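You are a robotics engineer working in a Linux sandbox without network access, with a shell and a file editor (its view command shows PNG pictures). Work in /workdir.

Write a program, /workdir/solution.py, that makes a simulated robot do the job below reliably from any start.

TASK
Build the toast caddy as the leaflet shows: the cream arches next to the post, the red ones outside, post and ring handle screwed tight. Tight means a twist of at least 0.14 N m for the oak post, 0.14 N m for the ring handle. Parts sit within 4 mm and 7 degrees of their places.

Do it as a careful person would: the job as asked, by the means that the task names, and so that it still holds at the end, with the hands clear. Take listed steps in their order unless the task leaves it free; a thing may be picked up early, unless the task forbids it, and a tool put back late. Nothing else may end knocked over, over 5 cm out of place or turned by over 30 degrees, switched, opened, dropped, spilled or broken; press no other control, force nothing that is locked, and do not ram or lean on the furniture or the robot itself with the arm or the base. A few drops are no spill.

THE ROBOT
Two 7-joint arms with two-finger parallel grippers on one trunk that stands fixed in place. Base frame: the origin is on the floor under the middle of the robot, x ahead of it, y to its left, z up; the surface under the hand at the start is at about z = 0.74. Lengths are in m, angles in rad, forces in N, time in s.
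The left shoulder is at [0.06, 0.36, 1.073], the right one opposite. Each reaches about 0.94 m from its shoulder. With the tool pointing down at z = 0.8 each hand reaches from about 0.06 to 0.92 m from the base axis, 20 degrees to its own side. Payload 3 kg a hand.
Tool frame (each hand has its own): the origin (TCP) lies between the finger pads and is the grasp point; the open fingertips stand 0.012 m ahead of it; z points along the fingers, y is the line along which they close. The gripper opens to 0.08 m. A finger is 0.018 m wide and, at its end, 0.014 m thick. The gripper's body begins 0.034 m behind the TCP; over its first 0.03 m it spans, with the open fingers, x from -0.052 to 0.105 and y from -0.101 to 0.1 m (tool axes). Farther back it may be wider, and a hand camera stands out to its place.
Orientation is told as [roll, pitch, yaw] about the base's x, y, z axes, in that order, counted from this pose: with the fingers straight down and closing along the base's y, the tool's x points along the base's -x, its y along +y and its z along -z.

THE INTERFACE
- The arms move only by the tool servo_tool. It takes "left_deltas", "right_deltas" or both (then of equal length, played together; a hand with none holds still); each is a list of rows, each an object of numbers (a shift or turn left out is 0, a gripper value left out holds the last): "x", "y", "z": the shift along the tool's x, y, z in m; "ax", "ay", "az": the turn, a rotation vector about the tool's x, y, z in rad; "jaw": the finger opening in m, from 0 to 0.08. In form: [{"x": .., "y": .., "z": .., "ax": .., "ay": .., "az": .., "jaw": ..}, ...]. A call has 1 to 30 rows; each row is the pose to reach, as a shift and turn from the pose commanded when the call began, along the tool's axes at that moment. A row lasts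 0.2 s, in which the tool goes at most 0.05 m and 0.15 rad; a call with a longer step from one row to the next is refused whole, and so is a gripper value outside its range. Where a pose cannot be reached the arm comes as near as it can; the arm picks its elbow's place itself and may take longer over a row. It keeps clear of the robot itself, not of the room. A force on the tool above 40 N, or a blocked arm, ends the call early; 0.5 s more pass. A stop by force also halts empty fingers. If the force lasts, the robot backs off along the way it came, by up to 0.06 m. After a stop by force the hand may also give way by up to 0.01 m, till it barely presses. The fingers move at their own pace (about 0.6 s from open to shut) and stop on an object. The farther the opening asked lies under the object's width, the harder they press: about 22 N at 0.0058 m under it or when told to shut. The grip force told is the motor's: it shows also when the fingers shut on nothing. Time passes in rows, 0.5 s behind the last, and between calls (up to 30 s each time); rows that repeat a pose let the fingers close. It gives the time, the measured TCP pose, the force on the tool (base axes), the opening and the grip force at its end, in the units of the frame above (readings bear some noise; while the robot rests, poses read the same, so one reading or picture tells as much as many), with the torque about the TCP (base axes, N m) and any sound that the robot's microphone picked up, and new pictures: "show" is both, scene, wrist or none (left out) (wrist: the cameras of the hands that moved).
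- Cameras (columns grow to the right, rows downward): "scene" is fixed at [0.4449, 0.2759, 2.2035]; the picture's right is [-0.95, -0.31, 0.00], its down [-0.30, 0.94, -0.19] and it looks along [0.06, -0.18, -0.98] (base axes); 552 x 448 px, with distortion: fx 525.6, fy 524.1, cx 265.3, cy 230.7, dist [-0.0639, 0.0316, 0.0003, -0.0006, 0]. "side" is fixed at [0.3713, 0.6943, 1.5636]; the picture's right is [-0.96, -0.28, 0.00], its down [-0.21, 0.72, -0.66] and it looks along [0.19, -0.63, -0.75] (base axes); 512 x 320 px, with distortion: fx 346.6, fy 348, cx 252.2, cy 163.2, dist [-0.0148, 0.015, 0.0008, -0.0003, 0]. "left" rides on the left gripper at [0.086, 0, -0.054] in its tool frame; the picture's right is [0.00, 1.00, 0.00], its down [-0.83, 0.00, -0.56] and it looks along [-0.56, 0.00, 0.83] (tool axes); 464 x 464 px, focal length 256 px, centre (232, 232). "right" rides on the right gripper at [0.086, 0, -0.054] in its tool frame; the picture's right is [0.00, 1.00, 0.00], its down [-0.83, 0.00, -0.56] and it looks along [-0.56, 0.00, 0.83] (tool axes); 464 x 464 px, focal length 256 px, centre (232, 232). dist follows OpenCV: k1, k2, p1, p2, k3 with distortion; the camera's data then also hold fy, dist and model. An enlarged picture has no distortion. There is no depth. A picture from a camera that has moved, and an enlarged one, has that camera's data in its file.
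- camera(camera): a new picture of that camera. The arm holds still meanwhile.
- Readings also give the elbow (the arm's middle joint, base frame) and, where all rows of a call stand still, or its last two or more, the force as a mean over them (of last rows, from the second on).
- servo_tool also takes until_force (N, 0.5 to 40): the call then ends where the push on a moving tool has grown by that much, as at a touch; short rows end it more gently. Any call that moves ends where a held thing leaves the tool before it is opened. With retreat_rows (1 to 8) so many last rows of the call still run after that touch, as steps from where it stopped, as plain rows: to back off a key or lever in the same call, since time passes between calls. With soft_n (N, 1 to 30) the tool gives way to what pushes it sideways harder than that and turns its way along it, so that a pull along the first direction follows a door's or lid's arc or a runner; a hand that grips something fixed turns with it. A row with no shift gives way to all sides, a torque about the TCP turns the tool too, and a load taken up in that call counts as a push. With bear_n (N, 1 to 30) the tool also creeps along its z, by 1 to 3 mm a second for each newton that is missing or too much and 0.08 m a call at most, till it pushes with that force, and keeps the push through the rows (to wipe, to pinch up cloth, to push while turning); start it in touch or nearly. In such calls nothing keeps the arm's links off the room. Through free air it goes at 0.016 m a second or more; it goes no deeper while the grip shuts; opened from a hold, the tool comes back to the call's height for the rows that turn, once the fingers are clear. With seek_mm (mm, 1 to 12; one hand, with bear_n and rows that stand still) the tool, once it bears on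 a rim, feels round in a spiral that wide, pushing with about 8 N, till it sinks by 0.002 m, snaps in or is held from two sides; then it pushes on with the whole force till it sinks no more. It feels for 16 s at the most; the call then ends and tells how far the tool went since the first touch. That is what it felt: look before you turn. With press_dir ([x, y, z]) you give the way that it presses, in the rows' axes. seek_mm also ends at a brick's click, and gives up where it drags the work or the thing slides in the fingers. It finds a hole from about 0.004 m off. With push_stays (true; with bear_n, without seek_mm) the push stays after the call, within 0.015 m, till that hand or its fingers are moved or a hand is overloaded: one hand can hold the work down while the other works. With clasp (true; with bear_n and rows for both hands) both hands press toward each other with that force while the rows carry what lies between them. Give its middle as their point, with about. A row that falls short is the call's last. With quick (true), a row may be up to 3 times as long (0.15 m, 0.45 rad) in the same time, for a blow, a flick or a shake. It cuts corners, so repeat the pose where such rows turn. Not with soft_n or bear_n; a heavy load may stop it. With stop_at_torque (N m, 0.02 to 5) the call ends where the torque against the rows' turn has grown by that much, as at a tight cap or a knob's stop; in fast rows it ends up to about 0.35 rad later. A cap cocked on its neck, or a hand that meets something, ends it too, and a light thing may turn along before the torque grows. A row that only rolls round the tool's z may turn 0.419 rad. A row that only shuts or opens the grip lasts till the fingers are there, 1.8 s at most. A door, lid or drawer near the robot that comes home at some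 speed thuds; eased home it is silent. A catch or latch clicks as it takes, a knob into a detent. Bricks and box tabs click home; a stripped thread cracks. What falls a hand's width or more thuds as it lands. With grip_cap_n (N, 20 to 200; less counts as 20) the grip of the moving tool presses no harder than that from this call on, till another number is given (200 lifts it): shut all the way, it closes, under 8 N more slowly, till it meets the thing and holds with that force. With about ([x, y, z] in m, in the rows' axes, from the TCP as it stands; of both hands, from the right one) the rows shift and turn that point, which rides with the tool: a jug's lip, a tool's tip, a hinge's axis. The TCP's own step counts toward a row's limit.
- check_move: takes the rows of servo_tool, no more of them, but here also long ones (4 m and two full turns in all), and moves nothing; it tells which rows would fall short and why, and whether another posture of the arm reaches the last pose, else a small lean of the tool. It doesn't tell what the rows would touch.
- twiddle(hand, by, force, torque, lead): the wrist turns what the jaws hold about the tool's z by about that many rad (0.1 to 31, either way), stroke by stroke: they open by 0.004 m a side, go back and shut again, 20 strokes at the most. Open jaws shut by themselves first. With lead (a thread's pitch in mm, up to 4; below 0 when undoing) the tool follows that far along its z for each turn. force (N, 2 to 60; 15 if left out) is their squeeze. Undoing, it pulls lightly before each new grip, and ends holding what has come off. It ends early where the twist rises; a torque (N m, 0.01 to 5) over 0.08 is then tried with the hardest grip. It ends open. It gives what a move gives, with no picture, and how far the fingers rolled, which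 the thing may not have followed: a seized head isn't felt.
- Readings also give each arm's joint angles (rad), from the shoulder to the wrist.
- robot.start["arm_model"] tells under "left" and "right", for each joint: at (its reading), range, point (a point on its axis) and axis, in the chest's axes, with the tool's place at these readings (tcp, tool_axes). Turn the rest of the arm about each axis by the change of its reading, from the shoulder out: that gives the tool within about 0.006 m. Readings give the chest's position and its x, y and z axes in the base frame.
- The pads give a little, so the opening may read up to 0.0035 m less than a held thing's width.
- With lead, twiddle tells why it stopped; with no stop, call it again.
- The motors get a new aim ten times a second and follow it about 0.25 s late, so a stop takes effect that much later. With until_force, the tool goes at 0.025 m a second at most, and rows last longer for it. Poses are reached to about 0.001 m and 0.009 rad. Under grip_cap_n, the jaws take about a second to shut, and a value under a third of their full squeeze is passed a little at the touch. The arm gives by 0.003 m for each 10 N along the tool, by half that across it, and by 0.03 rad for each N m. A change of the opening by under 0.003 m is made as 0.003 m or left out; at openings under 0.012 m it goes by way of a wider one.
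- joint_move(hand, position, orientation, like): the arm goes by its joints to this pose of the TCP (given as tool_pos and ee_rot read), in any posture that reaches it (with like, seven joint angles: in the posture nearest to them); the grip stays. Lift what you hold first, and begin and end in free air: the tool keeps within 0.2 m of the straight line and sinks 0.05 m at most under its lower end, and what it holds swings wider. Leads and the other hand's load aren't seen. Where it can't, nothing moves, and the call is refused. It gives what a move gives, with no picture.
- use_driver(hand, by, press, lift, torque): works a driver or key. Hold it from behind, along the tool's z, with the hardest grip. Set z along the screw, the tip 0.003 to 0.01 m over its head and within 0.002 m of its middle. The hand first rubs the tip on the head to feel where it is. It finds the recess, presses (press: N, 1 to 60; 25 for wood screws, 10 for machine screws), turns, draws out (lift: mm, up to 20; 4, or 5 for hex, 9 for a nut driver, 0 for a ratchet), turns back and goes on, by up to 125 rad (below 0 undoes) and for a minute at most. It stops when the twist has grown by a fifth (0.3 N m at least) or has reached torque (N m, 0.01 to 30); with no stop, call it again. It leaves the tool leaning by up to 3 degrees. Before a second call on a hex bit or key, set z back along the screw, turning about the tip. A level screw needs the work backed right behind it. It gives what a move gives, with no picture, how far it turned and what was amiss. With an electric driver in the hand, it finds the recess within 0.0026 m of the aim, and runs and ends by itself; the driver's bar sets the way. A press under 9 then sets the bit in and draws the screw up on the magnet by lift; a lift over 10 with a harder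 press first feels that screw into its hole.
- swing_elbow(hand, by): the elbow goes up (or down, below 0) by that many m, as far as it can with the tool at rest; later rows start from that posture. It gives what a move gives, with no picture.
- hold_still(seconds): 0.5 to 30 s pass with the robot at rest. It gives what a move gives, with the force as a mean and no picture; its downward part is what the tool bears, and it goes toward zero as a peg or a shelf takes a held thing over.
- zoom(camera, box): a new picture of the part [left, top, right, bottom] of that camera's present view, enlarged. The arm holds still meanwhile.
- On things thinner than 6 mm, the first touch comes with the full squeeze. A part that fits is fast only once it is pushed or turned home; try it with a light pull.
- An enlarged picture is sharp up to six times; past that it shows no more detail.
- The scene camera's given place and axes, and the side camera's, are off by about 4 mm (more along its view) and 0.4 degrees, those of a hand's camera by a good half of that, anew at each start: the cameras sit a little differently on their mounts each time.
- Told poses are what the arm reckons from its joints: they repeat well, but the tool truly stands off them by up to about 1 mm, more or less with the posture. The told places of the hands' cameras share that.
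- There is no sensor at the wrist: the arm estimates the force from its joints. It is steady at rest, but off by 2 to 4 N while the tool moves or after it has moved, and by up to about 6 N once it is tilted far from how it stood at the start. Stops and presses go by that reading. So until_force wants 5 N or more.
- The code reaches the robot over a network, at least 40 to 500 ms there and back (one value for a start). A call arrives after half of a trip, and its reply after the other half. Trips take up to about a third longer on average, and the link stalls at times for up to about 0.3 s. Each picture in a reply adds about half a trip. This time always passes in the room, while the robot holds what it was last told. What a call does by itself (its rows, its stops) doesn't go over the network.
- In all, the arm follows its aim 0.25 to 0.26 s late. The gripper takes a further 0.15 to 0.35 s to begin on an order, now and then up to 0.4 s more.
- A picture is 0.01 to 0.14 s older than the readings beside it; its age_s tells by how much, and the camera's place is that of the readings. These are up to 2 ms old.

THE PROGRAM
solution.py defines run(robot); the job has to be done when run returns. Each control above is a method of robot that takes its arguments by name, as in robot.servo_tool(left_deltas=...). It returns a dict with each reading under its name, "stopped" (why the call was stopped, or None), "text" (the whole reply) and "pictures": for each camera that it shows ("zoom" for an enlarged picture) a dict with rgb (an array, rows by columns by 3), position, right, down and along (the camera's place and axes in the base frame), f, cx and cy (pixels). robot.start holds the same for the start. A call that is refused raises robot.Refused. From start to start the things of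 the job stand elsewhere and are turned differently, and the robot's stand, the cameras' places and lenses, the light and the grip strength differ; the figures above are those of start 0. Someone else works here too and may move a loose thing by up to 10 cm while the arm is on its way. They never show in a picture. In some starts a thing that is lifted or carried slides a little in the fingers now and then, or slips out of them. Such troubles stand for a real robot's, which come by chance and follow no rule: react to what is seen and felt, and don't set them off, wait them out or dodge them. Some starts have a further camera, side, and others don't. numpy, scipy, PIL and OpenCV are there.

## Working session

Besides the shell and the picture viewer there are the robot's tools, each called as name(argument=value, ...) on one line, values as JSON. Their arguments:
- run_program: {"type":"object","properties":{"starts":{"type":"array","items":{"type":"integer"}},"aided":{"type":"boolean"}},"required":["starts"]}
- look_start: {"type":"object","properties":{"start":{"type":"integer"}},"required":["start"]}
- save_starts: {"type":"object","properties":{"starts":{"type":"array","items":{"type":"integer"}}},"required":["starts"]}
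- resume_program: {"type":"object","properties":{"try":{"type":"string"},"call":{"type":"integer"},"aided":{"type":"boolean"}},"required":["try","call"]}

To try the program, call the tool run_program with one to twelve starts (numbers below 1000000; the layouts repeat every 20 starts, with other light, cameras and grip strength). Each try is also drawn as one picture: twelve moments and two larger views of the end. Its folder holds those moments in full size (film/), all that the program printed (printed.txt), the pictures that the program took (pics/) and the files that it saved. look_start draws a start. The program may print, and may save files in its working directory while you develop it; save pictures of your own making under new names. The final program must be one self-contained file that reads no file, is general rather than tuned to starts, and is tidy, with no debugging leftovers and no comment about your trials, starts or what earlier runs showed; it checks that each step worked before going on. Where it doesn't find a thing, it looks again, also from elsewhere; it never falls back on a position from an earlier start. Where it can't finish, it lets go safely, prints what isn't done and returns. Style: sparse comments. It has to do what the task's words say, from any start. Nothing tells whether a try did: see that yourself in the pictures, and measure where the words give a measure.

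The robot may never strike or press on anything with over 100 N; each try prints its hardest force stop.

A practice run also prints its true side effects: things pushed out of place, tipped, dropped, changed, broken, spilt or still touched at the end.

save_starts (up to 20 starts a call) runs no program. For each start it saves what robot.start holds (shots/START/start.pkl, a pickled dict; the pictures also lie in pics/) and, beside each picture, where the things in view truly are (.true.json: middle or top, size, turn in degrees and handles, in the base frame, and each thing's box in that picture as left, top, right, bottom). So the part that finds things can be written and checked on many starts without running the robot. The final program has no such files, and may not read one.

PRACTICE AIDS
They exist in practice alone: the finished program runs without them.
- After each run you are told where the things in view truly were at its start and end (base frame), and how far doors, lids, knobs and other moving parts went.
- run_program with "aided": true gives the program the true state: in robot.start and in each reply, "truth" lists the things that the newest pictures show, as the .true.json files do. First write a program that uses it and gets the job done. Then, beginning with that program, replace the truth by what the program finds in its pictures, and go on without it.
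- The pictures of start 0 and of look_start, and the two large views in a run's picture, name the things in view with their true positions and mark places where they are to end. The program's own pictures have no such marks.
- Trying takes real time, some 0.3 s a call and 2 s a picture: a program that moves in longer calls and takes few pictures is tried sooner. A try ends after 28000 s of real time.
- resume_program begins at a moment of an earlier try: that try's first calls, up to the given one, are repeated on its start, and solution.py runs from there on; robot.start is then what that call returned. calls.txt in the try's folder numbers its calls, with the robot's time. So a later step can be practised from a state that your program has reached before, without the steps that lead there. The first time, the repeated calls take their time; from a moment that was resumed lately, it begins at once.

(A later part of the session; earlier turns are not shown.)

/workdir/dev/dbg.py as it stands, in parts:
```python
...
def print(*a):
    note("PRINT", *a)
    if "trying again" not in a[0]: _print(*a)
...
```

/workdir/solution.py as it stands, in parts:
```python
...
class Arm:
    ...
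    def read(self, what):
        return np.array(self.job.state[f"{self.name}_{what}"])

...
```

View /workdir/runs/030_start87/film.png

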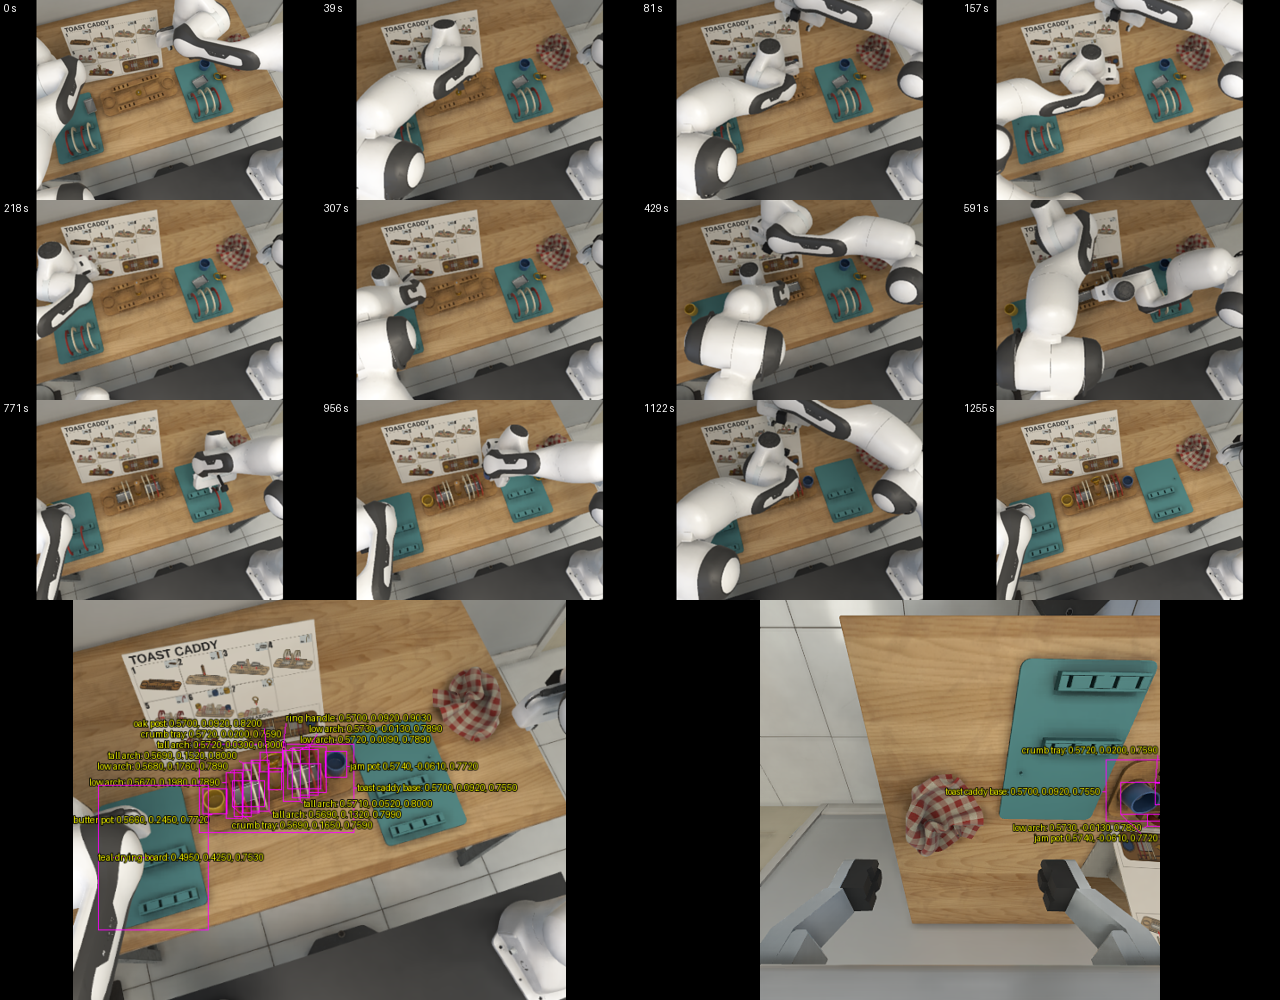

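```bash
cd /workdir && md5sum solution.py dev/bak30/solution_final.py && python3 -c "import ast;ast.parse(open('solution.py').read());print('parses')" && wc -l solution.py && grep -nE "open\(|pickle|np\.load|imread|imwrite|\.save\(|truth" solution.py | head
```

```text
8efdeb83bf1e22f81d14cdffcf3de43a  solution.py
8efdeb83bf1e22f81d14cdffcf3de43a  dev/bak30/solution_final.py
parses
1896 solution.py
```

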